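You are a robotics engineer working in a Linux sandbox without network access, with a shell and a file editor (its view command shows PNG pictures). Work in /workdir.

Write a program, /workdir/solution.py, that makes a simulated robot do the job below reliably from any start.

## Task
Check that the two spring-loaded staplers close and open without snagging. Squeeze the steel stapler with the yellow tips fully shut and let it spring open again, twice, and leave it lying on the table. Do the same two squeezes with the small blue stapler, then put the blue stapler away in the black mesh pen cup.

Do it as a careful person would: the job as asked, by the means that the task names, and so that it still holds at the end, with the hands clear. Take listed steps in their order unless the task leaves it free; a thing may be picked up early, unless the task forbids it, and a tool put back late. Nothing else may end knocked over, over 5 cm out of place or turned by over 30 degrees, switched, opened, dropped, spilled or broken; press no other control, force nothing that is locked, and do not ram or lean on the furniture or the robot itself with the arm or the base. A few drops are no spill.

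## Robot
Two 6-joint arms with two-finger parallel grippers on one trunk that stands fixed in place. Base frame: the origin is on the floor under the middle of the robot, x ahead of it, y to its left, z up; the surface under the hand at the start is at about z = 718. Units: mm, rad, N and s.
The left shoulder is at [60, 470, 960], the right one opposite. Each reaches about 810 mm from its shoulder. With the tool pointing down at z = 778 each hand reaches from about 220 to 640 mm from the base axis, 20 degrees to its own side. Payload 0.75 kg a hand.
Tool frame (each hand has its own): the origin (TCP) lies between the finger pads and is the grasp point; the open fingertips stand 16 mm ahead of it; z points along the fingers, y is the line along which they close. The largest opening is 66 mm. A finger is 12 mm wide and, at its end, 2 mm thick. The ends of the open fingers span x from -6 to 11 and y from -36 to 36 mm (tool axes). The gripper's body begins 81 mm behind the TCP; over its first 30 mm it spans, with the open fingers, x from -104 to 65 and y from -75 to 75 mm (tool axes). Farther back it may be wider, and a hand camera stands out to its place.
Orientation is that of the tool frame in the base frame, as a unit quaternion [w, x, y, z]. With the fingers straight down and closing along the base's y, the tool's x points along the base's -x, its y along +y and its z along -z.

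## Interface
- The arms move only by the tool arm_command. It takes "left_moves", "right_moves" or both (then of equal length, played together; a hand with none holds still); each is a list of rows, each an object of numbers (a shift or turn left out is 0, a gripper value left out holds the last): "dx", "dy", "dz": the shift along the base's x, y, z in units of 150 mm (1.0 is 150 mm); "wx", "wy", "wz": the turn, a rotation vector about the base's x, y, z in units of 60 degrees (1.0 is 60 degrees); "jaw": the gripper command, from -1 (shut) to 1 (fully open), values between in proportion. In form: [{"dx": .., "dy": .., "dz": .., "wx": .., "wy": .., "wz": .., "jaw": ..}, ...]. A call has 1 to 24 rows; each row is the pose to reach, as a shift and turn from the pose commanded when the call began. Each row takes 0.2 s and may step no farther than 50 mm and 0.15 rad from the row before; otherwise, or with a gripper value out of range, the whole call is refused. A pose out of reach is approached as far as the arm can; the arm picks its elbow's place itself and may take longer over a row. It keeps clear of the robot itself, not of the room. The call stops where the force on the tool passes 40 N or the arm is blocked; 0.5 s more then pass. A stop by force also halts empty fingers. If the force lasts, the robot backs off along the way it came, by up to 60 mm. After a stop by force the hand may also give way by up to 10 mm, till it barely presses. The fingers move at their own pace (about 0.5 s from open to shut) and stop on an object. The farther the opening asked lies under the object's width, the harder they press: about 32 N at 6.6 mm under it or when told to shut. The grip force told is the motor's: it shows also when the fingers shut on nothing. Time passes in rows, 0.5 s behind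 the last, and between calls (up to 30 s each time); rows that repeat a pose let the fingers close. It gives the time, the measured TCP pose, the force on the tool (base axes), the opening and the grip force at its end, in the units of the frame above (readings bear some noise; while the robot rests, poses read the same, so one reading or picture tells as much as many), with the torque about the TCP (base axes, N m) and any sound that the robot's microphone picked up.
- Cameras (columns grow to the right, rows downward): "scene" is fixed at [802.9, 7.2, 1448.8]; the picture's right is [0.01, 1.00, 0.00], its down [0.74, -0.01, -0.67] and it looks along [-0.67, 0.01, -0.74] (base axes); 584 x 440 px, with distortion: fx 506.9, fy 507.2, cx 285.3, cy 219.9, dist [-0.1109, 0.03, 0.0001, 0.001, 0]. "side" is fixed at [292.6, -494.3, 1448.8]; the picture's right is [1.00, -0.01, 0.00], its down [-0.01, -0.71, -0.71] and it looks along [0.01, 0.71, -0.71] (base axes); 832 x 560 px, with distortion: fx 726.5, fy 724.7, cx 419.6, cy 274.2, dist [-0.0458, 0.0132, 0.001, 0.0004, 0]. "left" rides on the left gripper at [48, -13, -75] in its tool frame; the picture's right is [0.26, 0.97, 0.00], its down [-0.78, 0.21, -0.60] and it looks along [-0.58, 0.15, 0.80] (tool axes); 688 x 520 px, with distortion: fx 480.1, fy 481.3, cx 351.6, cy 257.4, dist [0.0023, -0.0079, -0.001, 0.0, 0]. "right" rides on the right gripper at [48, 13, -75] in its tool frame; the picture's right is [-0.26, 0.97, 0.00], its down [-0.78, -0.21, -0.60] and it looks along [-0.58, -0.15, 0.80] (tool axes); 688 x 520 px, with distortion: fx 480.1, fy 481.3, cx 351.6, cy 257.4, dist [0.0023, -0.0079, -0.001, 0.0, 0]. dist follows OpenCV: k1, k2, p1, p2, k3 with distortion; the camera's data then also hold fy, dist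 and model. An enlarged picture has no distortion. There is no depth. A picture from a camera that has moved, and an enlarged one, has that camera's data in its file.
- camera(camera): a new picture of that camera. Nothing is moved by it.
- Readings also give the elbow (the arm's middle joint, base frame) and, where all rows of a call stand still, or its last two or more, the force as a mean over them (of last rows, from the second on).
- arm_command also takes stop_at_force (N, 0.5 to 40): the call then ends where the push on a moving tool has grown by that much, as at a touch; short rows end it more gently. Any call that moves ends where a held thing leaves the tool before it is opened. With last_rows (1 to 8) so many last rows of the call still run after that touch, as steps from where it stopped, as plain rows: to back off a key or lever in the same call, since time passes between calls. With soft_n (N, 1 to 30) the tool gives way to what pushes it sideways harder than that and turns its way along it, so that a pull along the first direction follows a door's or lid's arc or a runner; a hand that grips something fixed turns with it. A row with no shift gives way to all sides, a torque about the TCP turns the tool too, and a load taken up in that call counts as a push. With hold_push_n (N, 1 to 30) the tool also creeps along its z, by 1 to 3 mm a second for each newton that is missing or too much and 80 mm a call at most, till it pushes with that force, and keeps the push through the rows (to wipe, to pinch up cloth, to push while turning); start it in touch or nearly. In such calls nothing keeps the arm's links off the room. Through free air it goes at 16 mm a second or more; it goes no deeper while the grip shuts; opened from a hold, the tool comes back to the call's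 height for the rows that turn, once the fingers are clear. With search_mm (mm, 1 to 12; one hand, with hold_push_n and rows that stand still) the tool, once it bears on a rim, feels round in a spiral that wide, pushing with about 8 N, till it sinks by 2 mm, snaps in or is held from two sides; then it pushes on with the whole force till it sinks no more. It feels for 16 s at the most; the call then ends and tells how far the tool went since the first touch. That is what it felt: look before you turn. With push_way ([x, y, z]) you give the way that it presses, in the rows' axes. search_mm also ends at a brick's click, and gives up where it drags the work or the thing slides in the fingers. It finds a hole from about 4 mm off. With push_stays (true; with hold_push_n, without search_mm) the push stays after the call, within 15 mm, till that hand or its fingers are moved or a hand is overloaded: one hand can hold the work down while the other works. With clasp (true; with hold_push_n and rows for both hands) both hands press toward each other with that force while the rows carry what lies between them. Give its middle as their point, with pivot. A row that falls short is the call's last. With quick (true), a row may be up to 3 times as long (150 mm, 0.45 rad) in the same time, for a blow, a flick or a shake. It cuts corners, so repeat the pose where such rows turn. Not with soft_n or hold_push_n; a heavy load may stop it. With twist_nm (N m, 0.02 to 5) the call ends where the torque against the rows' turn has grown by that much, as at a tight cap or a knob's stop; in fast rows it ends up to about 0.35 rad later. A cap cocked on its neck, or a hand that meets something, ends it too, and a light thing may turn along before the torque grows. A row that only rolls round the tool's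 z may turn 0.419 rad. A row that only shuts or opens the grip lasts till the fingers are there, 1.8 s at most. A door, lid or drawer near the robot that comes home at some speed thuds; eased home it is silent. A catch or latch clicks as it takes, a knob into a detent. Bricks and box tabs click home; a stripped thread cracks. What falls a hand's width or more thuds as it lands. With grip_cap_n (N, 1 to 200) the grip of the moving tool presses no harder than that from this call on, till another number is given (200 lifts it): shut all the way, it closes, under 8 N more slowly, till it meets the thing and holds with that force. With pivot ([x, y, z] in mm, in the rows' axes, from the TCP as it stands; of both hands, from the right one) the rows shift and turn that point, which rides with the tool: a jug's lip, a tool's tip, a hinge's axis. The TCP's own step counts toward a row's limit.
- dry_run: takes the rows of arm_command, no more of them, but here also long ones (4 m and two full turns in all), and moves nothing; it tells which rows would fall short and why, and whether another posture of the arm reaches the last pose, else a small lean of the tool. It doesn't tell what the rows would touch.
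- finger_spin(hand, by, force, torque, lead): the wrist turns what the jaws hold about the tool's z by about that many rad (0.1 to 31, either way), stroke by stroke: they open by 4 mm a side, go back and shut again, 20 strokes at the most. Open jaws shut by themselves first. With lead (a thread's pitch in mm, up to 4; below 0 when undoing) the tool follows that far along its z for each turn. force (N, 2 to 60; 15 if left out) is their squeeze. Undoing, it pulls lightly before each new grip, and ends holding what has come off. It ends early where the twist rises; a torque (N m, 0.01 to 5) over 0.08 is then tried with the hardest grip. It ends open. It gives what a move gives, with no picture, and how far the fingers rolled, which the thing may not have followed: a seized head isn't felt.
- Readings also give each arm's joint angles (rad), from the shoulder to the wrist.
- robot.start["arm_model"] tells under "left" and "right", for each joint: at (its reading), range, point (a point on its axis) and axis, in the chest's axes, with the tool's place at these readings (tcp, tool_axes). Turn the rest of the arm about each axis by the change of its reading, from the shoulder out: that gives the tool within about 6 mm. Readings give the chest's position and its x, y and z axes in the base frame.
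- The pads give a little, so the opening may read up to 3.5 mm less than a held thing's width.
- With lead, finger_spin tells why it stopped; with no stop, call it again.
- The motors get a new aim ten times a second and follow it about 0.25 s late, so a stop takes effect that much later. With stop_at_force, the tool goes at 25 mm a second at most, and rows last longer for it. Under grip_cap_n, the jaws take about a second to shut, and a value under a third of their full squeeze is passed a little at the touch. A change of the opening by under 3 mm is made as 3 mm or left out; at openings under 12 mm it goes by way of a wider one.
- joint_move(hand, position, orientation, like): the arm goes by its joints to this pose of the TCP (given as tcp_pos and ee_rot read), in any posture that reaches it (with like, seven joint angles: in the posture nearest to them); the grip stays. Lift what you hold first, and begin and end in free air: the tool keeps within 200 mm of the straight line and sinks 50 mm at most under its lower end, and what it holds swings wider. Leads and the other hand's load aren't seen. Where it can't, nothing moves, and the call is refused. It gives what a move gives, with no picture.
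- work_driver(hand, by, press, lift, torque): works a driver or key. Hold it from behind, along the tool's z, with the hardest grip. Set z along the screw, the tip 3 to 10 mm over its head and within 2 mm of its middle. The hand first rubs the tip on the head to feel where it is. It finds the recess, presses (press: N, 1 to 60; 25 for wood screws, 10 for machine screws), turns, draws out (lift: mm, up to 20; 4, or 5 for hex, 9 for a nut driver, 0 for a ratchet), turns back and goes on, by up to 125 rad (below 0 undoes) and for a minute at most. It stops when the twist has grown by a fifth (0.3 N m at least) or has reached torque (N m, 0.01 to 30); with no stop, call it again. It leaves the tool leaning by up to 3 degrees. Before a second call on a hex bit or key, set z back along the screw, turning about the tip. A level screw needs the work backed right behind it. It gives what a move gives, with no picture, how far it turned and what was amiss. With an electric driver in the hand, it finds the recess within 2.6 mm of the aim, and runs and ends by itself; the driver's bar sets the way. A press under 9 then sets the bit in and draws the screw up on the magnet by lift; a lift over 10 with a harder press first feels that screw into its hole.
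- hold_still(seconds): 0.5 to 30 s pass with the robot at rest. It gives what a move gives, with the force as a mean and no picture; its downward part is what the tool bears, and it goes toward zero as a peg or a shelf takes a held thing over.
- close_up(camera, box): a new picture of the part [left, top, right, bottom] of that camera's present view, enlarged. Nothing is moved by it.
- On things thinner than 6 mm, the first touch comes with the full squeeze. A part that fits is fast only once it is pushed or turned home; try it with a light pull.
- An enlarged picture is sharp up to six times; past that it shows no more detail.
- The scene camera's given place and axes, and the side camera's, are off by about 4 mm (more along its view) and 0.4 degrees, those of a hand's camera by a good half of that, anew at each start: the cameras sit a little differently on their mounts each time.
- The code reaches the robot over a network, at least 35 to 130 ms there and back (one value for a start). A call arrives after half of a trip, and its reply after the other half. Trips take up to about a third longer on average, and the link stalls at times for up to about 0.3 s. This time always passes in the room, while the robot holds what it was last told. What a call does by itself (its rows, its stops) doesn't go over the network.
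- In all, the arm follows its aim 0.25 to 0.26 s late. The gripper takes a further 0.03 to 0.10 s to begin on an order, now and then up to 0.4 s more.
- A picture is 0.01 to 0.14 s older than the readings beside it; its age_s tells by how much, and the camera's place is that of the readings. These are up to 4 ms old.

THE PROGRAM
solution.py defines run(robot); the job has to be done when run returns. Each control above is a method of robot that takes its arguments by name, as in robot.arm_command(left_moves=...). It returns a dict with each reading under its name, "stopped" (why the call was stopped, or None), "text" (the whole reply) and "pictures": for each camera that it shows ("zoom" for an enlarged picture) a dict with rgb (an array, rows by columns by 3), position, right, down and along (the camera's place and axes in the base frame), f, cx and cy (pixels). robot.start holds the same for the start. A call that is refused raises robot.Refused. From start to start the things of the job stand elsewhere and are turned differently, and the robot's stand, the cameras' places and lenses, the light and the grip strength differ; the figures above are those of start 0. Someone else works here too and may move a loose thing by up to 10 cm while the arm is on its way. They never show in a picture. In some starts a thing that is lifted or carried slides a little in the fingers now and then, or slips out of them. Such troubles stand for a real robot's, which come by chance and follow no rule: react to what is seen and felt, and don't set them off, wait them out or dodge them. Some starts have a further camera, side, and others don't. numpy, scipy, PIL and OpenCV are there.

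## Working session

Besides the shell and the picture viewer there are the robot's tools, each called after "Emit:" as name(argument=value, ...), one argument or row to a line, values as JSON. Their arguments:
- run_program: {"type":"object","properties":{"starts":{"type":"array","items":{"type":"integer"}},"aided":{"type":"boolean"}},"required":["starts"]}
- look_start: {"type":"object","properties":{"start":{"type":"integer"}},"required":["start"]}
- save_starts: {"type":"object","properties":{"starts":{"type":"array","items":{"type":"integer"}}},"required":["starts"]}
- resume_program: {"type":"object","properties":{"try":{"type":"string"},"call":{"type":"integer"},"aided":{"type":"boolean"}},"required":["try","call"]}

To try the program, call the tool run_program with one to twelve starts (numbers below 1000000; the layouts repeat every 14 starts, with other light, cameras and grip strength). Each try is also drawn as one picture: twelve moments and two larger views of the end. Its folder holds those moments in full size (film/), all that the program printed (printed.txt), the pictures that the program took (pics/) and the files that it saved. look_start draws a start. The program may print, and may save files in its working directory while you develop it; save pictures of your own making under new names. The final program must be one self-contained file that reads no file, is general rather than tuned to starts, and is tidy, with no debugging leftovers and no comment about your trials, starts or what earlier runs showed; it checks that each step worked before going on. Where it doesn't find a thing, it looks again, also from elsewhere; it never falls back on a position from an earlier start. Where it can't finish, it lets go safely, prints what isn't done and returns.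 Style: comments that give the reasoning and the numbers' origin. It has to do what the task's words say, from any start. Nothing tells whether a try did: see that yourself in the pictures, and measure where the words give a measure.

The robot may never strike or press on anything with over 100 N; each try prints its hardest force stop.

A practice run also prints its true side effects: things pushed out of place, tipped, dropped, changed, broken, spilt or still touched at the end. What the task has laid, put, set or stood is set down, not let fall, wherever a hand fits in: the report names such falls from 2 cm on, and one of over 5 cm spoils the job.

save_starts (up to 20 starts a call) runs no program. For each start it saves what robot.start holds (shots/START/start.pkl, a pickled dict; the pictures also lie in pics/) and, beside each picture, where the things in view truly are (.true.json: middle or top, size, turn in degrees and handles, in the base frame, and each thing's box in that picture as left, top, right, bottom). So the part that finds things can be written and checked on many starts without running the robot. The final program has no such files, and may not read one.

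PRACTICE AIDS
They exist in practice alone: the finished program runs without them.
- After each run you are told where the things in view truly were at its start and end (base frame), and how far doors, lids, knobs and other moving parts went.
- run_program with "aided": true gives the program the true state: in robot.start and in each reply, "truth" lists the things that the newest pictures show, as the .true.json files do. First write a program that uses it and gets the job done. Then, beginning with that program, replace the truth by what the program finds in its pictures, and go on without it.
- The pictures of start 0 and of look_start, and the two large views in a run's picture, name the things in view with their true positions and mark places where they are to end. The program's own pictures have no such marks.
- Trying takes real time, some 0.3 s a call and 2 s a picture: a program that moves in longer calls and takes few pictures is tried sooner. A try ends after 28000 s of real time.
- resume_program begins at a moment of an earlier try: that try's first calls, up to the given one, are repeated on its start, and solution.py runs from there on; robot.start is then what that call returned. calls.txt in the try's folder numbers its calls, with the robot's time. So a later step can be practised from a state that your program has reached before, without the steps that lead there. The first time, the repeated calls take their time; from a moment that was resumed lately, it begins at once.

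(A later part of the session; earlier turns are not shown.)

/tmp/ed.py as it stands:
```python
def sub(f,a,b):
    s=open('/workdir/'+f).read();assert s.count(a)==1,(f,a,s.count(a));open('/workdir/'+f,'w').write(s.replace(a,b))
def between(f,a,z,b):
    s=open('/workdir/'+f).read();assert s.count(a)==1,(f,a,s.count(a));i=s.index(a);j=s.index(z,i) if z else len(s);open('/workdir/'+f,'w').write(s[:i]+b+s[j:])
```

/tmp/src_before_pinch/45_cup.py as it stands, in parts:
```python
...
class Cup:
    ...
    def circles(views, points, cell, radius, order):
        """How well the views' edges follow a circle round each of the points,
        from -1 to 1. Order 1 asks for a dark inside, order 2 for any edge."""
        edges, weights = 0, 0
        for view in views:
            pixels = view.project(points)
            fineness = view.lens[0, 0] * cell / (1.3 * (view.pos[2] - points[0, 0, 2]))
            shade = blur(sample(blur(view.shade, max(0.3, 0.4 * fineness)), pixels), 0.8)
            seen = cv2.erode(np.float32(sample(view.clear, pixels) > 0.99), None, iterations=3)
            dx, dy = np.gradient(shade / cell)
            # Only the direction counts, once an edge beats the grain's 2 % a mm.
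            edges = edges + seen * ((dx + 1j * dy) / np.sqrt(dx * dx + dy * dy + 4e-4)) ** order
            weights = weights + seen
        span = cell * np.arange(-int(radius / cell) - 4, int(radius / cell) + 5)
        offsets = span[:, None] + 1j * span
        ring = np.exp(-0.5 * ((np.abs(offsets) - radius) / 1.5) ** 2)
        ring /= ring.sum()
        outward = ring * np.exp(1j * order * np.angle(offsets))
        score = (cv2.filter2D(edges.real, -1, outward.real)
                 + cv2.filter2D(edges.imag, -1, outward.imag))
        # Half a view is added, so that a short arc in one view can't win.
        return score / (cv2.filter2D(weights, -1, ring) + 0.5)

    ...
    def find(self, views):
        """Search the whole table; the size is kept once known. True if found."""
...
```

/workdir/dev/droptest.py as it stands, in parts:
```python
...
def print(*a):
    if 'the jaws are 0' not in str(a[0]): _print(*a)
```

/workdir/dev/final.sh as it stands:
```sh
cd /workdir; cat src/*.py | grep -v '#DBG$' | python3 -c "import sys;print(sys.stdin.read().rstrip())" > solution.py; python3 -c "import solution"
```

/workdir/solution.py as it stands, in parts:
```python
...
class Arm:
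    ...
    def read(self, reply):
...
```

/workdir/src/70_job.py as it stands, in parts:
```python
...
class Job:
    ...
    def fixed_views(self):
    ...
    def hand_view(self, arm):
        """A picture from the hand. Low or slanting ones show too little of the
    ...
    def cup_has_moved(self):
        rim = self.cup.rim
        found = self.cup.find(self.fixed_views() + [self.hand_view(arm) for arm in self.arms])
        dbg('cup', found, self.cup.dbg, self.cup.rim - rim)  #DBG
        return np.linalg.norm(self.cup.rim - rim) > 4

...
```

```bash
cd /workdir && python3 - <<'EOF'
exec(open('dev/ed.py').read())
sub('src/70_job.py','''        rim = self.cup.rim
        found = self.cup.find(self.fixed_views() + [self.hand_view(arm) for arm in self.arms])
        dbg('cup', found, self.cup.dbg''','''        """Look for the cup again. Where the hand hides it, it keeps its place."""
        rim = self.cup.rim
        self.cup.find(self.fixed_views() + [self.hand_view(arm) for arm in self.arms])
        dbg('cup', self.cup.dbg''')
sub('src/45_cup.py','''            edges = edges + seen * ((dx + 1j * dy) / np.sqrt(dx * dx + dy * dy + 4e-4)) ** order
            weights = weights + seen
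''','''            direction = (dx + 1j * dy) / np.sqrt(dx * dx + dy * dy + 0.02 ** 2)
            edges, weights = edges + seen * direction ** order, weights + seen
''')
EOF
sh dev/final.sh; wc solution.py; cp solution.py dev/final_v1.py
```

```text
 1549  9382 72936 solution.py
```

Emit:
run_program(
  starts=[30,31,32,33,34,35,36,37,38,39,40,41],
)

```text
start 30: the program ran to its end; ended at 498 s after 309 calls; force stops 0; side effects: none; picture: runs/031_start30/film.png
truly, at the start (base frame, mm): steel stapler arm middle [442.0, 63.0, 742.0], turned to -0.0 degrees (shut 0.0, open 13.0); small blue stapler arm middle [352.0, -209.0, 738.0], turned to -0.0 degrees (shut 0.0, open 13.0); small blue stapler middle [353.0, -209.0, 727.0], turned 26.0 degrees; black mesh pen cup middle [501.0, -122.0, 767.0], turned 100.0 degrees; small purple bottle cap middle [415.0, -242.0, 779.0], turned -97.0 degrees; small purple bottle middle [415.0, -242.0, 749.0], turned -97.0 degrees; kettle base middle [555.0, -420.0, 729.0], turned -97.0 degrees; steel stapler middle [442.0, 63.0, 727.0], turned -97.0 degrees; tiny off-white bottle cap middle [540.0, 35.0, 758.0], turned -97.0 degrees; teaspoon middle [443.0, -577.0, 723.0], turned -91.0 degrees; tiny off-white bottle middle [540.0, 35.0, 739.0], turned -97.0 degrees; white fluted cup middle [560.0, 164.0, 753.0], turned -97.0 degrees; small pink-lidded box lid middle [771.0, -214.0, 754.0], turned -125.0 degrees
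truly, at the end (base frame, mm): steel stapler arm middle [442.0, 61.0, 742.0], turned to -0.0 degrees (shut 0.0, open 13.0); small blue stapler arm middle [508.0, -127.0, 742.0], turned to -0.0 degrees (shut 0.0, open 13.0); small blue stapler middle [508.0, -126.0, 731.0], turned 44.0 degrees; black mesh pen cup middle [503.0, -122.0, 767.0], turned 100.0 degrees; small purple bottle cap middle [415.0, -242.0, 779.0], turned -97.0 degrees; small purple bottle middle [415.0, -242.0, 749.0], turned -97.0 degrees; kettle base middle [555.0, -420.0, 729.0], turned -97.0 degrees; white fluted cup middle [560.0, 164.0, 753.0], turned -97.0 degrees; steel stapler middle [442.0, 61.0, 727.0], turned -97.0 degrees; teaspoon middle [443.0, -577.0, 723.0], turned -91.0 degrees; table cutlery drawer middle [441.0, 188.0, 616.0], slid to -0.0 (shut 0.0, open 280.0); tiny off-white bottle cap middle [540.0, 35.0, 758.0], turned -97.0 degrees; tiny off-white bottle middle [540.0, 35.0, 739.0], turned -97.0 degrees
truly, parts that move: steel stapler arm turns from 0 (shut) to 13 (open) degrees: -0 at the start, -0 to 13 on the way, -0 at the end; small blue stapler arm turns from 0 (shut) to 13 (open) degrees: -0 at the start, -0 to 13 on the way, -0 at the end; table cutlery drawer slides from 0 (shut) to 280 (open) mm: -0 at the start, -0 to -0 on the way, -0 at the end; kettle lid turns from 0 (shut) to 85 (open) degrees: -0 at the start, -0 to -0 on the way, -0 at the end; kettle switch turns from 0 (shut) to 12 (open) degrees: -0 at the start, -0 to -0 on the way, -0 at the end
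The steel stapler shut and sprang open twice without snagging.
Done: squeezing the steel stapler twice.
The blue stapler shut and sprang open twice without snagging.
Done: squeezing the blue stapler twice.
Trouble: stopped in row 5 (right hand): the held thing left the tool; the commanded pose is now the measured one.
Trouble: stopped in row 6 (right hand): the held thing left the tool; the commanded pose is now the measured one.
Trouble: the blue stapler is not where it was seen before.
Done: putting the blue stapler in the pen cup.

start 31: the program ran to its end; ended at 277 s after 194 calls; force stops 0; side effects: none; picture: runs/031_start31/film.png
truly, at the start (base frame, mm): steel stapler arm middle [371.0, 118.0, 749.0], turned to -0.0 degrees (shut 0.0, open 13.0); small blue stapler arm middle [330.0, -47.0, 745.0], turned to -0.0 degrees (shut 0.0, open 13.0); small blue stapler middle [330.0, -47.0, 734.0], turned 61.0 degrees; black mesh pen cup middle [546.0, -45.0, 772.0], turned -64.0 degrees; steel stapler middle [372.0, 118.0, 734.0], turned -96.0 degrees; white fluted cup middle [488.0, 221.0, 761.0], turned -96.0 degrees; small purple bottle cap middle [536.0, -207.0, 791.0], turned -96.0 degrees; small purple bottle middle [536.0, -207.0, 759.0], turned -96.0 degrees; tiny off-white bottle cap middle [656.0, 72.0, 769.0], turned -96.0 degrees
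truly, at the end (base frame, mm): steel stapler arm middle [373.0, 116.0, 749.0], turned to -0.0 degrees (shut 0.0, open 13.0); small blue stapler arm middle [555.0, -57.0, 759.0], turned to -0.0 degrees (shut 0.0, open 13.0); small blue stapler middle [560.0, -47.0, 759.0], turned 144.0 degrees; black mesh pen cup middle [547.0, -45.0, 772.0], turned -64.0 degrees; white fluted cup middle [488.0, 221.0, 761.0], turned -96.0 degrees; kettle base middle [491.0, -363.0, 737.0], turned -96.0 degrees; small purple bottle cap middle [536.0, -207.0, 791.0], turned -96.0 degrees; small purple bottle middle [536.0, -207.0, 759.0], turned -96.0 degrees; steel stapler middle [373.0, 116.0, 734.0], turned -96.0 degrees; teaspoon middle [381.0, -522.0, 730.0], turned -90.0 degrees; lid middle [570.0, -658.0, 877.0], turned -111.0 degrees; sponge middle [419.0, -652.0, 740.0]
truly, parts that move: steel stapler arm turns from 0 (shut) to 13 (open) degrees: -0 at the start, -0 to 13 on the way, -0 at the end; small blue stapler arm turns from 0 (shut) to 13 (open) degrees: -0 at the start, -0 to 13 on the way, -0 at the end; kettle lid turns from 0 (shut) to 85 (open) degrees: -0 at the start, -0 to -0 on the way, -0 at the end
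The steel stapler shut and sprang open twice without snagging.
Done: squeezing the steel stapler twice.
The blue stapler shut and sprang open twice without snagging.
Done: squeezing the blue stapler twice.
Done: putting the blue stapler in the pen cup.

start 32: the program ran to its end; ended at 270 s after 196 calls; force stops 0; side effects: none; picture: runs/031_start32/film.png
truly, at the start (base frame, mm): steel stapler arm middle [478.0, 141.0, 747.0], turned to -0.0 degrees (shut 0.0, open 13.0); small blue stapler arm middle [306.0, -53.0, 743.0], turned to -0.0 degrees (shut 0.0, open 13.0); small blue stapler middle [306.0, -53.0, 732.0], turned 157.0 degrees; black mesh pen cup middle [570.0, 25.0, 770.0], turned -74.0 degrees; small purple bottle cap middle [402.0, -160.0, 791.0], turned -94.0 degrees; small purple bottle middle [402.0, -160.0, 759.0], turned -94.0 degrees; tiny off-white bottle cap middle [513.0, 123.0, 768.0], turned -94.0 degrees; steel stapler middle [478.0, 141.0, 732.0], turned -94.0 degrees; tiny off-white bottle middle [513.0, 123.0, 747.0], turned -94.0 degrees; white fluted cup middle [592.0, 247.0, 759.0], turned -94.0 degrees
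truly, at the end (base frame, mm): steel stapler arm middle [481.0, 142.0, 747.0], turned to -0.0 degrees (shut 0.0, open 13.0); small blue stapler arm middle [571.0, 27.0, 756.0], turned to -0.0 degrees (shut 0.0, open 13.0); small blue stapler middle [579.0, 34.0, 756.0], turned 40.0 degrees; black mesh pen cup middle [571.0, 26.0, 770.0], turned -74.0 degrees; small purple bottle cap middle [402.0, -160.0, 791.0], turned -94.0 degrees; small purple bottle middle [402.0, -160.0, 759.0], turned -94.0 degrees; tiny off-white bottle cap middle [513.0, 123.0, 768.0], turned -94.0 degrees; steel stapler middle [481.0, 142.0, 732.0], turned -94.0 degrees; white fluted cup middle [592.0, 247.0, 759.0], turned -94.0 degrees; tiny off-white bottle middle [513.0, 123.0, 747.0], turned -94.0 degrees; teaspoon middle [509.0, -499.0, 729.0], turned -88.0 degrees; kettle base middle [614.0, -336.0, 736.0], turned -94.0 degrees
truly, parts that move: steel stapler arm turns from 0 (shut) to 13 (open) degrees: -0 at the start, -0 to 13 on the way, -0 at the end; small blue stapler arm turns from 0 (shut) to 13 (open) degrees: -0 at the start, -0 to 13 on the way, -0 at the end; table stationery drawer slides from 0 (shut) to 280 (open) mm: 0 at the start, 0 to 0 on the way, 0 at the end
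The steel stapler shut and sprang open twice without snagging.
Done: squeezing the steel stapler twice.
The blue stapler shut and sprang open twice without snagging.
Done: squeezing the blue stapler twice.
Done: putting the blue stapler in the pen cup.

start 33: the program ran to its end; ended at 286 s after 201 calls; force stops 0; side effects: none; picture: runs/031_start33/film.png
truly, at the start (base frame, mm): steel stapler arm middle [444.0, 147.0, 750.0], turned to -0.0 degrees (shut 0.0, open 13.0); small blue stapler arm middle [280.0, -93.0, 746.0], turned to -0.0 degrees (shut 0.0, open 13.0); small blue stapler middle [280.0, -93.0, 735.0], turned -97.0 degrees; black mesh pen cup middle [515.0, -34.0, 775.0], turned -37.0 degrees; small purple bottle cap middle [396.0, -157.0, 788.0], turned -91.0 degrees; small purple bottle middle [396.0, -157.0, 758.0], turned -91.0 degrees; tiny off-white bottle cap middle [491.0, 131.0, 767.0], turned -91.0 degrees; steel stapler middle [444.0, 147.0, 735.0], turned -91.0 degrees; tiny off-white bottle middle [491.0, 131.0, 747.0], turned -91.0 degrees; white fluted cup middle [551.0, 260.0, 761.0], turned -91.0 degrees; kettle base middle [606.0, -321.0, 737.0], turned -91.0 degrees
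truly, at the end (base frame, mm): steel stapler arm middle [444.0, 147.0, 750.0], turned to -0.0 degrees (shut 0.0, open 13.0); small blue stapler arm middle [513.0, -31.0, 759.0], turned to -0.0 degrees (shut 0.0, open 13.0); small blue stapler middle [520.0, -39.0, 760.0], turned -49.0 degrees; black mesh pen cup middle [515.0, -34.0, 775.0], turned -37.0 degrees; small purple bottle cap middle [396.0, -157.0, 788.0], turned -91.0 degrees; small purple bottle middle [396.0, -157.0, 758.0], turned -91.0 degrees; white fluted cup middle [551.0, 260.0, 761.0], turned -91.0 degrees; tiny off-white bottle cap middle [491.0, 131.0, 767.0], turned -91.0 degrees; steel stapler middle [444.0, 147.0, 735.0], turned -91.0 degrees; tiny off-white bottle middle [491.0, 131.0, 747.0], turned -91.0 degrees; teaspoon middle [511.0, -490.0, 731.0], turned -85.0 degrees; kettle base middle [606.0, -321.0, 737.0], turned -91.0 degrees
truly, parts that move: steel stapler arm turns from 0 (shut) to 13 (open) degrees: -0 at the start, -0 to 13 on the way, -0 at the end; small blue stapler arm turns from 0 (shut) to 13 (open) degrees: -0 at the start, -0 to 13 on the way, -0 at the end; table stationery drawer slides from 0 (shut) to 280 (open) mm: 0 at the start, 0 to 0 on the way, 0 at the end
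The steel stapler shut and sprang open twice without snagging.
Done: squeezing the steel stapler twice.
The blue stapler shut and sprang open twice without snagging.
Done: squeezing the blue stapler twice.
Done: putting the blue stapler in the pen cup.

start 34: the program ran to its end; ended at 280 s after 195 calls; force stops 0; side effects: none; picture: runs/031_start34/film.png
truly, at the start (base frame, mm): steel stapler arm middle [439.0, 157.0, 747.0], turned to -0.0 degrees (shut 0.0, open 13.0); small blue stapler arm middle [460.0, -95.0, 743.0], turned to -0.0 degrees (shut 0.0, open 13.0); small blue stapler middle [461.0, -95.0, 733.0], turned -7.0 degrees; black mesh pen cup middle [604.0, 47.0, 769.0], turned -118.0 degrees; steel stapler middle [439.0, 157.0, 733.0], turned -86.0 degrees; white fluted cup middle [538.0, 274.0, 760.0], turned -87.0 degrees; tiny off-white bottle cap middle [699.0, 153.0, 764.0], turned -87.0 degrees; small purple bottle cap middle [625.0, -142.0, 784.0], turned -87.0 degrees
truly, at the end (base frame, mm): steel stapler arm middle [441.0, 156.0, 747.0], turned to -0.0 degrees (shut 0.0, open 13.0); small blue stapler arm middle [590.0, 56.0, 755.0], turned to -0.0 degrees (shut 0.0, open 13.0); small blue stapler middle [597.0, 48.0, 756.0], turned -52.0 degrees; black mesh pen cup middle [607.0, 49.0, 769.0], turned -118.0 degrees; white fluted cup middle [538.0, 274.0, 760.0], turned -87.0 degrees; steel stapler middle [441.0, 157.0, 733.0], turned -86.0 degrees; teaspoon middle [554.0, -476.0, 730.0], turned -81.0 degrees; kettle base middle [636.0, -301.0, 736.0], turned -87.0 degrees; small purple bottle cap middle [625.0, -142.0, 784.0], turned -87.0 degrees; small purple bottle middle [625.0, -142.0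, 755.0], turned -87.0 degrees
truly, parts that move: steel stapler arm turns from 0 (shut) to 13 (open) degrees: -0 at the start, -0 to 13 on the way, -0 at the end; small blue stapler arm turns from 0 (shut) to 13 (open) degrees: -0 at the start, -0 to 13 on the way, -0 at the end
The steel stapler shut and sprang open twice without snagging.
Done: squeezing the steel stapler twice.
The blue stapler shut and sprang open twice without snagging.
Done: squeezing the blue stapler twice.
Done: putting the blue stapler in the pen cup.

start 35: the program ran to its end; ended at 292 s after 198 calls; force stops 0; side effects: none; picture: runs/031_start35/film.png
truly, at the start (base frame, mm): steel stapler arm middle [382.0, 115.0, 750.0], turned to -0.0 degrees (shut 0.0, open 13.0); small blue stapler arm middle [275.0, -166.0, 746.0], turned to -0.0 degrees (shut 0.0, open 13.0); small blue stapler middle [275.0, -167.0, 734.0], turned -26.0 degrees; black mesh pen cup middle [595.0, -69.0, 774.0], turned 131.0 degrees; steel stapler middle [382.0, 115.0, 734.0], turned -86.0 degrees; tiny off-white bottle cap middle [516.0, 108.0, 772.0], turned -86.0 degrees; tiny off-white bottle middle [516.0, 108.0, 750.0], turned -86.0 degrees; small purple bottle cap middle [445.0, -187.0, 795.0], turned -86.0 degrees; white fluted cup middle [479.0, 236.0, 761.0], turned -86.0 degrees; small purple bottle middle [445.0, -187.0, 761.0], turned -86.0 degrees
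truly, at the end (base frame, mm): steel stapler arm middle [382.0, 116.0, 750.0], turned to -0.0 degrees (shut 0.0, open 13.0); small blue stapler arm middle [593.0, -67.0, 750.0], turned to -0.0 degrees (shut 0.0, open 13.0); small blue stapler middle [593.0, -67.0, 739.0], turned -139.0 degrees; black mesh pen cup middle [596.0, -64.0, 774.0], turned 131.0 degrees; small purple bottle cap middle [445.0, -187.0, 795.0], turned -86.0 degrees; white fluted cup middle [479.0, 236.0, 761.0], turned -86.0 degrees; small purple bottle middle [445.0, -187.0, 761.0], turned -86.0 degrees; steel stapler middle [383.0, 116.0, 734.0], turned -87.0 degrees; kettle base middle [582.0, -339.0, 737.0], turned -86.0 degrees; tiny off-white bottle cap middle [516.0, 108.0, 772.0], turned -86.0 degrees; teaspoon middle [501.0, -514.0, 731.0], turned -80.0 degrees; tiny off-white bottle middle [516.0, 108.0, 750.0], turned -86.0 degrees
truly, parts that move: steel stapler arm turns from 0 (shut) to 13 (open) degrees: -0 at the start, -0 to 13 on the way, -0 at the end; small blue stapler arm turns from 0 (shut) to 13 (open) degrees: -0 at the start, -0 to 13 on the way, -0 at the end; kettle lid turns from 0 (shut) to 85 (open) degrees: -0 at the start, -0 to -0 on the way, -0 at the end; kettle switch turns from 0 (shut) to 12 (open) degrees: -0 at the start, -0 to -0 on the way, -0 at the end
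The steel stapler shut and sprang open twice without snagging.
Done: squeezing the steel stapler twice.
The blue stapler shut and sprang open twice without snagging.
Done: squeezing the blue stapler twice.
Done: putting the blue stapler in the pen cup.

start 36: the program ran to its end; ended at 282 s after 199 calls; force stops 0; side effects: none; picture: runs/031_start36/film.png
truly, at the start (base frame, mm): steel stapler arm middle [378.0, 100.0, 735.0], turned to -0.0 degrees (shut 0.0, open 13.0); small blue stapler arm middle [317.0, 6.0, 731.0], turned to -0.0 degrees (shut 0.0, open 13.0); small blue stapler middle [317.0, 6.0, 721.0], turned -164.0 degrees; black mesh pen cup middle [495.0, -154.0, 758.0], turned -173.0 degrees; steel stapler middle [379.0, 100.0, 721.0], turned -91.0 degrees; tiny off-white bottle cap middle [515.0, 80.0, 752.0], turned -92.0 degrees; white fluted cup middle [487.0, 211.0, 748.0], turned -92.0 degrees; tiny off-white bottle middle [515.0, 80.0, 733.0], turned -92.0 degrees; small purple bottle cap middle [418.0, -207.0, 773.0], turned -92.0 degrees; small purple bottle middle [418.0, -207.0, 743.0], turned -92.0 degrees
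truly, at the end (base frame, mm): steel stapler arm middle [383.0, 95.0, 735.0], turned to -0.0 degrees (shut 0.0, open 13.0); small blue stapler arm middle [492.0, -142.0, 725.0], turned to -0.0 degrees (shut 0.0, open 13.0); small blue stapler middle [496.0, -152.0, 725.0], turned 20.0 degrees; black mesh pen cup middle [498.0, -150.0, 758.0], turned -175.0 degrees; small purple bottle cap middle [418.0, -207.0, 773.0], turned -92.0 degrees; small purple bottle middle [418.0, -207.0, 743.0], turned -92.0 degrees; white fluted cup middle [487.0, 211.0, 748.0], turned -92.0 degrees; kettle base middle [536.0, -370.0, 724.0], turned -92.0 degrees; steel stapler middle [383.0, 95.0, 721.0], turned -92.0 degrees; teaspoon middle [440.0, -538.0, 718.0], turned -86.0 degrees; tiny off-white bottle cap middle [515.0, 80.0, 752.0], turned -92.0 degrees; tiny off-white bottle middle [515.0, 80.0, 733.0], turned -92.0 degrees
truly, parts that move: steel stapler arm turns from 0 (shut) to 13 (open) degrees: -0 at the start, -0 to 13 on the way, -0 at the end; small blue stapler arm turns from 0 (shut) to 13 (open) degrees: -0 at the start, -0 to 13 on the way, -0 at the end; kettle lid turns from 0 (shut) to 85 (open) degrees: -0 at the start, -0 to -0 on the way, -0 at the end; kettle switch turns from 0 (shut) to 12 (open) degrees: -0 at the start, -0 to -0 on the way, -0 at the end
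The steel stapler shut and sprang open twice without snagging.
Done: squeezing the steel stapler twice.
The blue stapler shut and sprang open twice without snagging.
Done: squeezing the blue stapler twice.
Done: putting the blue stapler in the pen cup.

start 37: the program ran to its end; ended at 402 s after 261 calls; force stops 1, the hardest at 40 N; side effects: none; picture: runs/031_start37/film.png
truly, at the start (base frame, mm): steel stapler arm middle [378.0, 100.0, 748.0], turned to -0.0 degrees (shut 0.0, open 13.0); small blue stapler arm middle [287.0, 91.0, 744.0], turned to -0.0 degrees (shut 0.0, open 13.0); small blue stapler middle [288.0, 91.0, 734.0], turned -34.0 degrees; black mesh pen cup middle [512.0, -82.0, 770.0], turned -17.0 degrees; steel stapler middle [378.0, 100.0, 734.0], turned -96.0 degrees; small purple bottle cap middle [445.0, -165.0, 794.0], turned -96.0 degrees; white fluted cup middle [495.0, 199.0, 762.0], turned -96.0 degrees; small purple bottle middle [445.0, -165.0, 761.0], turned -96.0 degrees; tiny off-white bottle cap middle [566.0, 113.0, 771.0], turned -96.0 degrees; tiny off-white bottle middle [566.0, 113.0, 750.0], turned -96.0 degrees
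truly, at the end (base frame, mm): steel stapler arm middle [384.0, 99.0, 748.0], turned to -0.0 degrees (shut 0.0, open 13.0); small blue stapler arm middle [522.0, -84.0, 748.0], turned to -0.0 degrees (shut 0.0, open 13.0); small blue stapler middle [522.0, -84.0, 738.0], turned 45.0 degrees; black mesh pen cup middle [516.0, -79.0, 770.0], turned -17.0 degrees; small purple bottle cap middle [445.0, -165.0, 794.0], turned -96.0 degrees; white fluted cup middle [495.0, 199.0, 762.0], turned -96.0 degrees; small purple bottle middle [445.0, -165.0, 761.0], turned -96.0 degrees; kettle base middle [496.0, -384.0, 738.0], turned -96.0 degrees; steel stapler middle [384.0, 99.0, 734.0], turned -96.0 degrees; teaspoon middle [387.0, -543.0, 732.0], turned -90.0 degrees; tiny off-white bottle cap middle [566.0, 113.0, 771.0], turned -96.0 degrees; tiny off-white bottle middle [566.0, 113.0, 750.0], turned -96.0 degrees; sponge middle [425.0, -673.0, 741.0]; lid middle [575.0, -679.0, 878.0], turned -111.0 degrees
truly, parts that move: steel stapler arm turns from 0 (shut) to 13 (open) degrees: -0 at the start, -0 to 13 on the way, -0 at the end; small blue stapler arm turns from 0 (shut) to 13 (open) degrees: -0 at the start, -0 to 13 on the way, -0 at the end
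The steel stapler shut and sprang open twice without snagging.
Done: squeezing the steel stapler twice.
Trouble: the blue stapler is not where it was seen before.
Trouble: stopped in row 1 (right hand): the force on the tool passed its limit at 40 N (the readings are from after the stop); the commanded pose is now the measured one.
The blue stapler shut and sprang open twice without snagging.
Done: squeezing the blue stapler twice.
Done: putting the blue stapler in the pen cup.

start 38: the program ran to its end; ended at 337 s after 229 calls; force stops 0; side effects: none; picture: runs/031_start38/film.png
truly, at the start (base frame, mm): steel stapler arm middle [380.0, 121.0, 754.0], turned to -0.0 degrees (shut 0.0, open 13.0); small blue stapler arm middle [540.0, -132.0, 750.0], turned to -0.0 degrees (shut 0.0, open 13.0); small blue stapler middle [540.0, -132.0, 739.0], turned 47.0 degrees; black mesh pen cup middle [576.0, 10.0, 778.0], turned 67.0 degrees; steel stapler middle [380.0, 121.0, 739.0], turned -87.0 degrees; small purple bottle cap middle [604.0, -167.0, 797.0], turned -85.0 degrees; small purple bottle middle [604.0, -167.0, 764.0], turned -85.0 degrees; white fluted cup middle [475.0, 243.0, 766.0], turned -85.0 degrees
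truly, at the end (base frame, mm): steel stapler arm middle [381.0, 121.0, 754.0], turned to -0.0 degrees (shut 0.0, open 13.0); small blue stapler arm middle [574.0, 10.0, 764.0], turned to -0.0 degrees (shut 0.0, open 13.0); small blue stapler middle [582.0, 18.0, 765.0], turned -38.0 degrees; black mesh pen cup middle [579.0, 4.0, 778.0], turned 60.0 degrees; white fluted cup middle [475.0, 243.0, 766.0], turned -85.0 degrees; steel stapler middle [381.0, 121.0, 739.0], turned -87.0 degrees; kettle base middle [594.0, -329.0, 742.0], turned -85.0 degrees; small purple bottle cap middle [604.0, -167.0, 797.0], turned -85.0 degrees; teaspoon middle [518.0, -506.0, 735.0], turned -79.0 degrees; small purple bottle middle [604.0, -167.0, 764.0], turned -85.0 degrees
truly, parts that move: steel stapler arm turns from 0 (shut) to 13 (open) degrees: -0 at the start, -0 to 13 on the way, -0 at the end; small blue stapler arm turns from 0 (shut) to 13 (open) degrees: -0 at the start, -0 to 13 on the way, -0 at the end; kettle lid turns from 0 (shut) to 85 (open) degrees: -0 at the start, -0 to -0 on the way, -0 at the end; kettle switch turns from 0 (shut) to 12 (open) degrees: -0 at the start, -0 to -0 on the way, -0 at the end
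The steel stapler shut and sprang open twice without snagging.
Done: squeezing the steel stapler twice.
Trouble: the blue stapler is not where it was seen before.
The blue stapler shut and sprang open twice without snagging.
Done: squeezing the blue stapler twice.
Done: putting the blue stapler in the pen cup.

start 39: the program ran to its end; ended at 343 s after 223 calls; force stops 0; side effects: none; picture: runs/031_start39/film.png
truly, at the start (base frame, mm): steel stapler arm middle [414.0, 119.0, 739.0], turned to -0.0 degrees (shut 0.0, open 13.0); small blue stapler arm middle [238.0, -105.0, 735.0], turned to -0.0 degrees (shut 0.0, open 13.0); small blue stapler middle [238.0, -105.0, 723.0], turned -169.0 degrees; black mesh pen cup middle [456.0, -17.0, 765.0], turned -92.0 degrees; small purple bottle cap middle [427.0, -189.0, 780.0], turned -95.0 degrees; small purple bottle middle [427.0, -189.0, 748.0], turned -95.0 degrees; steel stapler middle [414.0, 119.0, 723.0], turned -95.0 degrees; kettle base middle [540.0, -360.0, 726.0], turned -95.0 degrees; tiny off-white bottle cap middle [543.0, 91.0, 758.0], turned -95.0 degrees; tiny off-white bottle middle [543.0, 91.0, 737.0], turned -95.0 degrees; white fluted cup middle [529.0, 223.0, 749.0], turned -95.0 degrees
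truly, at the end (base frame, mm): steel stapler arm middle [416.0, 117.0, 739.0], turned to -0.0 degrees (shut 0.0, open 13.0); small blue stapler arm middle [458.0, -28.0, 751.0], turned to -0.0 degrees (shut 0.0, open 13.0); small blue stapler middle [469.0, -27.0, 751.0], turned 83.0 degrees; black mesh pen cup middle [456.0, -18.0, 765.0], turned -92.0 degrees; small purple bottle cap middle [427.0, -189.0, 780.0], turned -95.0 degrees; small purple bottle middle [427.0, -189.0, 748.0], turned -95.0 degrees; white fluted cup middle [529.0, 223.0, 749.0], turned -95.0 degrees; kettle base middle [540.0, -360.0, 726.0], turned -95.0 degrees; steel stapler middle [417.0, 117.0, 723.0], turned -95.0 degrees; teaspoon middle [433.0, -521.0, 719.0], turned -89.0 degrees; tiny off-white bottle cap middle [543.0, 91.0, 758.0], turned -95.0 degrees; tiny off-white bottle middle [543.0, 91.0, 737.0], turned -95.0 degrees; sponge middle [473.0, -650.0, 728.0]
truly, parts that move: steel stapler arm turns from 0 (shut) to 13 (open) degrees: -0 at the start, -0 to 13 on the way, -0 at the end; small blue stapler arm turns from 0 (shut) to 13 (open) degrees: -0 at the start, -0 to 13 on the way, -0 at the end
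The steel stapler shut and sprang open twice without snagging.
Done: squeezing the steel stapler twice.
Trouble: the blue stapler is not where it was seen before.
The blue stapler shut and sprang open twice without snagging.
Done: squeezing the blue stapler twice.
Done: putting the blue stapler in the pen cup.

start 40: the program ran to its end; ended at 292 s after 194 calls; force stops 0; side effects: none; picture: runs/031_start40/film.png
truly, at the start (base frame, mm): steel stapler arm middle [384.0, 113.0, 742.0], turned to -0.0 degrees (shut 0.0, open 13.0); small blue stapler arm middle [307.0, 20.0, 738.0], turned to -0.0 degrees (shut 0.0, open 13.0); small blue stapler middle [308.0, 20.0, 728.0], turned -65.0 degrees; black mesh pen cup middle [549.0, -5.0, 764.0], turned -85.0 degrees; small purple bottle cap middle [486.0, -145.0, 788.0], turned -88.0 degrees; white fluted cup middle [486.0, 227.0, 755.0], turned -88.0 degrees; steel stapler middle [384.0, 113.0, 728.0], turned -88.0 degrees; small purple bottle middle [486.0, -145.0, 755.0], turned -88.0 degrees; tiny off-white bottle cap middle [568.0, 147.0, 765.0], turned -88.0 degrees; tiny off-white bottle middle [568.0, 147.0, 743.0], turned -88.0 degrees
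truly, at the end (base frame, mm): steel stapler arm middle [386.0, 106.0, 742.0], turned to -0.0 degrees (shut 0.0, open 13.0); small blue stapler arm middle [556.0, -2.0, 750.0], turned to -0.0 degrees (shut 0.0, open 13.0); small blue stapler middle [561.0, -11.0, 750.0], turned -63.0 degrees; black mesh pen cup middle [551.0, 0.0, 764.0], turned -82.0 degrees; white fluted cup middle [486.0, 227.0, 755.0], turned -88.0 degrees; small purple bottle cap middle [486.0, -145.0, 788.0], turned -88.0 degrees; small purple bottle middle [486.0, -145.0, 755.0], turned -88.0 degrees; steel stapler middle [386.0, 106.0, 728.0], turned -88.0 degrees; kettle base middle [567.0, -351.0, 732.0], turned -88.0 degrees; tiny off-white bottle cap middle [568.0, 147.0, 765.0], turned -88.0 degrees; teaspoon middle [480.0, -524.0, 726.0], turned -82.0 degrees; tiny off-white bottle middle [568.0, 147.0, 743.0], turned -88.0 degrees
truly, parts that move: steel stapler arm turns from 0 (shut) to 13 (open) degrees: -0 at the start, -0 to 13 on the way, -0 at the end; small blue stapler arm turns from 0 (shut) to 13 (open) degrees: -0 at the start, -0 to 13 on the way, -0 at the end; kettle lid turns from 0 (shut) to 85 (open) degrees: -0 at the start, -0 to -0 on the way, -0 at the end; kettle switch turns from 0 (shut) to 12 (open) degrees: -0 at the start, -0 to -0 on the way, -0 at the end
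The steel stapler shut and sprang open twice without snagging.
Done: squeezing the steel stapler twice.
The blue stapler shut and sprang open twice without snagging.
Done: squeezing the blue stapler twice.
Done: putting the blue stapler in the pen cup.

start 41: the program ran to its end; ended at 298 s after 197 calls; force stops 0; side effects: none; picture: runs/031_start41/film.png
truly, at the start (base frame, mm): steel stapler arm middle [401.0, 154.0, 738.0], turned to -0.0 degrees (shut 0.0, open 13.0); small blue stapler arm middle [486.0, 36.0, 735.0], turned to -0.0 degrees (shut 0.0, open 13.0); small blue stapler middle [486.0, 36.0, 724.0], turned 34.0 degrees; black mesh pen cup middle [641.0, -53.0, 762.0], turned 66.0 degrees; steel stapler middle [401.0, 154.0, 724.0], turned -90.0 degrees; white fluted cup middle [506.0, 268.0, 751.0], turned -90.0 degrees; small purple bottle cap middle [549.0, -152.0, 775.0], turned -90.0 degrees; small purple bottle middle [549.0, -152.0, 746.0], turned -90.0 degrees; tiny off-white bottle cap middle [639.0, 138.0, 755.0], turned -90.0 degrees
truly, at the end (base frame, mm): steel stapler arm middle [401.0, 155.0, 738.0], turned to -0.0 degrees (shut 0.0, open 13.0); small blue stapler arm middle [649.0, -48.0, 747.0], turned to -0.0 degrees (shut 0.0, open 13.0); small blue stapler middle [657.0, -41.0, 748.0], turned 38.0 degrees; black mesh pen cup middle [642.0, -52.0, 762.0], turned 66.0 degrees; white fluted cup middle [506.0, 268.0, 751.0], turned -90.0 degrees; steel stapler middle [402.0, 155.0, 724.0], turned -90.0 degrees; small purple bottle cap middle [549.0, -152.0, 775.0], turned -90.0 degrees; teaspoon middle [479.0, -482.0, 720.0], turned -84.0 degrees; kettle base middle [571.0, -312.0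, 727.0], turned -90.0 degrees; small purple bottle middle [549.0, -152.0, 746.0], turned -90.0 degrees; sponge middle [532.0, -607.0, 730.0]; tiny off-white bottle cap middle [639.0, 138.0, 755.0], turned -90.0 degrees
truly, parts that move: steel stapler arm turns from 0 (shut) to 13 (open) degrees: -0 at the start, -0 to 13 on the way, -0 at the end; small blue stapler arm turns from 0 (shut) to 13 (open) degrees: -0 at the start, -0 to 13 on the way, -0 at the end
The steel stapler shut and sprang open twice without snagging.
Done: squeezing the steel stapler twice.
The blue stapler shut and sprang open twice without snagging.
Done: squeezing the blue stapler twice.
Done: putting the blue stapler in the pen cup.
```

View /workdir/runs/031_start30/film.png

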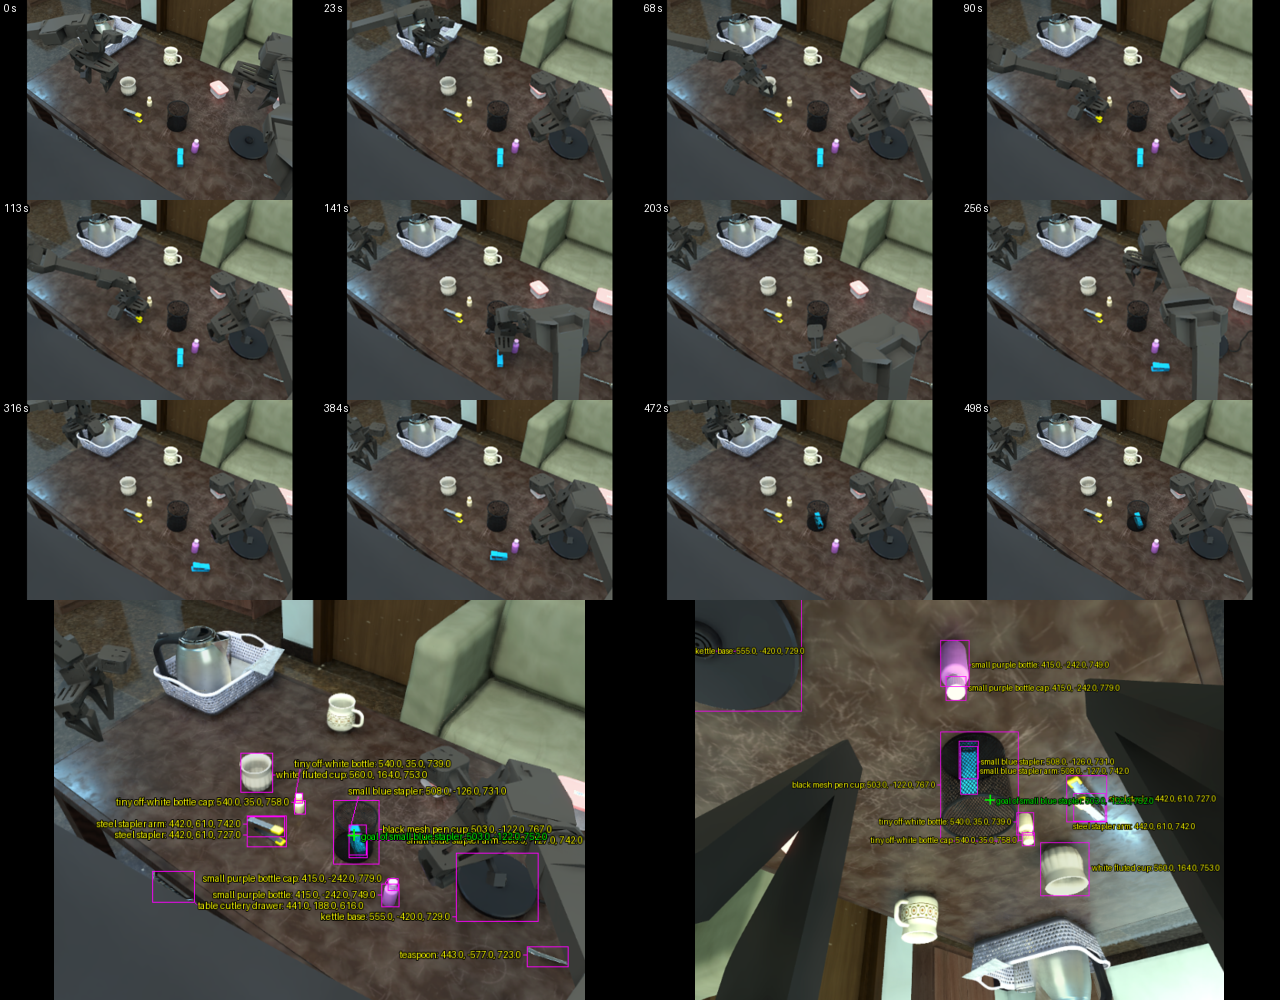

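View /workdir/runs/031_start37/film.png

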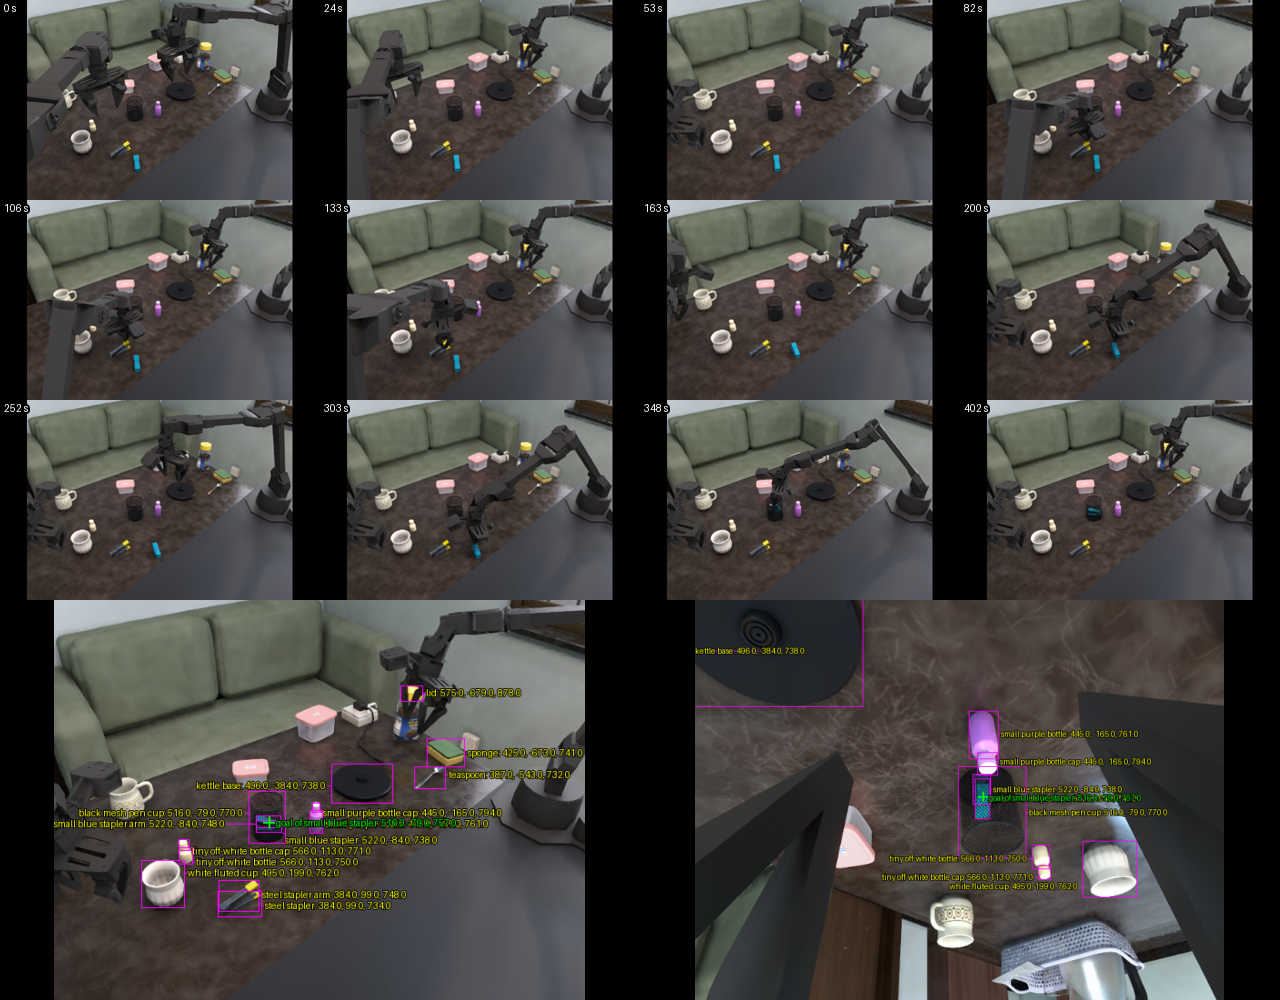

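```bash
cd /workdir/runs/031_start37 && ls . film && ls pics | wc -l && cat printed.txt | head -30 && sed -n '1,5p' calls.txt | cut -c1-300 && grep -n -i 'stop\|thud' calls.txt | cut -c1-260 | head -30
```

```text
.:
calls.txt
film
film.png
pics
printed.txt
solution.py

film:
00_0s.png
01_24s.png
02_53s.png
03_82s.png
04_106s.png
05_133s.png
06_163s.png
07_200s.png
08_252s.png
09_303s.png
10_348s.png
11_402s.png
146
The steel stapler shut and sprang open twice without snagging.
Done: squeezing the steel stapler twice.
Trouble: the blue stapler is not where it was seen before.
Trouble: stopped in row 1 (right hand): the force on the tool passed its limit at 40 N (the readings are from after the stop); the commanded pose is now the measured one.
The blue stapler shut and sprang open twice without snagging.
Done: squeezing the blue stapler twice.
Done: putting the blue stapler in the pen cup.
1 0.9 s joint_move
2 5.1 s arm_command
3 5.9 s joint_move
4 10.5 s arm_command
5 11.4 s arm_command
```

```bash
cd /workdir/runs/031_start37 && awk '{printf "%s:%s%s ", $1,$2,substr($4,1,1)} END{print ""}' calls.txt; ls pics | grep png | tr '\n' ' '
```

```text
1:0.9j 2:5.1a 3:5.9j 4:10.5a 5:11.4a 6:14.7a 7:14.8c 8:18.2a 9:18.3c 10:22.9a 11:24.3a 12:24.4c 13:28.8a 14:28.9c 15:32.1a 16:32.2c 17:35.5a 18:35.6c 19:39.0a 20:39.1c 21:43.7a 22:45.1a 23:45.2c 24:49.7a 25:49.8c 26:53.0a 27:53.1c 28:53.2c 29:53.3c 30:69.5a 31:70.7a 32:70.8c 33:73.2a 34:75.8a 35:77.0a 36:78.2a 37:78.3c 38:79.5a 39:80.7a 40:82.0a 41:82.8a 42:83.5a 43:84.3a 44:85.1a 45:85.9a 46:86.7a 47:87.6a 48:88.4a 49:89.2a 50:90.0a 51:90.8a 52:91.6a 53:92.4a 54:93.2a 55:94.1a 56:94.9a 57:95.7a 58:96.5a 59:99.5a 60:101.5a 61:103.1a 62:103.2c 63:104.6a 64:105.8a 65:107.0a 66:107.8a 67:108.6a 68:109.4a 69:110.2a 70:111.0a 71:111.8a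 72:112.6a 73:113.4a 74:114.3a 75:115.1a 76:116.1a 77:116.9a 78:117.7a 79:118.5a 80:119.3a 81:120.1a 82:121.0a 83:123.9a 84:125.7a 85:127.3a 86:127.4c 87:129.3a 88:133.1a 89:133.2c 90:134.8a 91:137.4a 92:138.6a 93:139.8a 94:139.9c 95:141.8a 96:145.0a 97:148.4a 98:148.5c 99:152.1a 100:152.2c 101:157.3a 102:158.7a 103:158.8c 104:163.4a 105:163.5c 106:167.0a 107:167.1c 108:170.5a 109:170.7c 110:174.3a 111:174.4c 112:179.2a 113:180.6a 114:180.7c 115:185.3a 116:185.4c 117:188.9a 118:189.0c 119:189.3c 120:189.4c 121:196.1a 122:196.2c 123:197.8a 124:200.4a 125:201.8a 126:203.2a 127:203.3c 128:204.8a 129:206.0a 130:206.8a 131:207.6a 132:208.4a 133:209.2a 134:210.0a 135:210.8a 136:211.6a 137:212.4a 138:213.2a 139:214.0a 140:214.8a 141:215.6a 142:216.4a 143:217.2a 144:218.0a 145:218.8a 146:219.8a 147:220.7j 148:222.7a 149:226.3a 150:229.5a 151:229.6c 152:233.2a 153:233.3c 154:238.2a 155:239.6a 156:239.7c 157:244.4a 158:244.5c 159:248.0a 160:248.1c 161:251.6a 162:251.7c 163:255.3a 164:255.4c 165:260.3a 166:261.7a 167:261.8c 168:266.5a 169:266.6c 170:270.0a 171:270.2c 172:270.6c 173:270.7c 174:277.1a 175:277.2c 176:278.9a 177:281.5a 178:282.7a 179:283.9a 180:284.0c 181:285.4a 182:286.6a 183:287.9a 184:288.6a 185:289.4a 186:290.2a 187:291.1a 188:291.9a 189:292.7a 190:293.5a 191:294.3a 192:295.1a 193:295.9a 194:296.7a 195:297.5a 196:298.3a 197:299.1a 198:299.9a 199:302.9a 200:304.3a 201:305.9a 202:306.0c 203:307.8a 204:313.5a 205:313.6c 206:315.9a 207:318.3a 208:319.5a 209:320.7a 210:320.8c 211:323.1a 212:324.3a 213:325.5a 214:327.1a 215:328.7a 216:330.5a 217:332.5a 218:336.0a 219:337.6a 220:338.8a 221:340.0a 222:340.1c 223:340.2c 224:340.3c 225:340.7c 226:343.7a 227:344.9a 228:346.1a 229:347.7a 230:347.8c 231:347.9c 232:348.1c 233:348.4c 234:350.2a 235:352.4a 236:353.8a 237:357.6a 238:360.8a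 239:360.9c 240:364.6a 241:364.7c 242:369.6a 243:371.0a 244:371.1c 245:375.7a 246:375.8c 247:379.3a 248:379.4c 249:382.9a 250:383.0c 251:386.6a 252:386.7c 253:391.6a 254:393.0a 255:393.1c 256:397.8a 257:397.9c 258:401.3a 259:401.4c 260:401.8c 261:401.9c 
000_left.png 000_right.png 000_scene.png 000_side.png 009_left.png 012_left.png 016_left.png 018_left.png 021_left.png 023_right.png 026_right.png 030_right.png 032_right.png 035_right.png 036_scene.png 037_side.png 041_left.png 047_left.png 076_left.png 104_left.png 108_left.png 113_left.png 118_left.png 121_left.png 124_left.png 127_left.png 129_left.png 131_right.png 134_right.png 137_right.png 140_right.png 142_right.png 143_scene.png 144_side.png 146_right.png 152_right.png 178_left.png 180_left.png 184_left.png 186_left.png 188_left.png 191_right.png 193_right.png 196_right.png 199_right.png 201_right.png 202_scene.png 203_side.png 205_right.png 210_right.png 234_right.png 237_right.png 243_right.png 256_scene.png 257_side.png 258_left.png 259_right.png 264_scene.png 265_side.png 266_left.png 267_right.png 273_left.png 275_left.png 279_left.png 281_left.png 283_left.png 285_right.png 287_right.png 291_right.png 293_right.png 295_right.png 296_scene.png 297_side.png 
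```

```bash
cd /workdir && cmp solution.py dev/final_v1.py && cat > dev/probe.py <<'EOF'
def run(robot):
    seen = {}
    for r in [robot.start] + [robot.camera(camera=c) for c in ("scene", "right", "left")]:
        for t in r.get("truth") or []:
            if "stapler arm" in t["name"]:
                seen.setdefault(t["name"], t["now"])
    print(seen, robot.start["right_ft_force"], robot.start["left_ft_force"])
EOF
cp dev/probe.py solution.py
```

```text
(no output)
```

Emit:
resume_program(
  try="031_start37",
  call=145,
  aided=true,
)

```text
start 37: the program ran to its end; ended at 219 s after 3 calls; force stops 0; side effects: teal stapler arm is still touched; picture: runs/032_start37/film.png
truly, at the start (base frame, mm): steel stapler arm middle [378.0, 100.0, 748.0], turned to -0.0 degrees (shut 0.0, open 13.0); small blue stapler arm middle [287.0, 91.0, 744.0], turned to -0.0 degrees (shut 0.0, open 13.0); small blue stapler middle [288.0, 91.0, 734.0], turned -34.0 degrees; black mesh pen cup middle [512.0, -82.0, 770.0], turned -17.0 degrees; steel stapler middle [378.0, 100.0, 734.0], turned -96.0 degrees; small purple bottle cap middle [445.0, -165.0, 794.0], turned -96.0 degrees; white fluted cup middle [495.0, 199.0, 762.0], turned -96.0 degrees; small purple bottle middle [445.0, -165.0, 761.0], turned -96.0 degrees; tiny off-white bottle cap middle [566.0, 113.0, 771.0], turned -96.0 degrees; tiny off-white bottle middle [566.0, 113.0, 750.0], turned -96.0 degrees
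truly, at the end (base frame, mm): steel stapler arm middle [384.0, 99.0, 748.0], turned to -0.0 degrees (shut 0.0, open 13.0); small blue stapler arm middle [286.0, -5.0, 739.0], turned to 13.0 degrees (shut 0.0, open 13.0); small blue stapler middle [285.0, -4.0, 734.0], turned -23.0 degrees; black mesh pen cup middle [512.0, -82.0, 770.0], turned -17.0 degrees; steel stapler middle [384.0, 99.0, 734.0], turned -96.0 degrees; small purple bottle middle [445.0, -165.0, 761.0], turned -96.0 degrees; small purple bottle cap middle [445.0, -165.0, 794.0], turned -96.0 degrees; white fluted cup middle [495.0, 199.0, 762.0], turned -96.0 degrees; tiny off-white bottle cap middle [566.0, 113.0, 771.0], turned -96.0 degrees; tiny off-white bottle middle [566.0, 113.0, 750.0], turned -96.0 degrees; kettle base middle [496.0, -384.0, 738.0], turned -96.0 degrees; small pink-lidded box lid middle [710.0, -176.0, 768.0], turned -124.0 degrees; small pink-lidded box middle [710.0, -176.0, 746.0], turned -124.0 degrees
truly, parts that move: steel stapler arm turns from 0 (shut) to 13 (open) degrees: -0 at the start, -0 to 13 on the way, -0 at the end; small blue stapler arm turns from 0 (shut) to 13 (open) degrees: -0 at the start, -0 to 13 on the way, 13 at the end
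{'steel stapler arm': -0.0, 'small blue stapler arm': 13.0} [4.4, 7.5, 29.2] [12.8, -5.3, 3.5]
```

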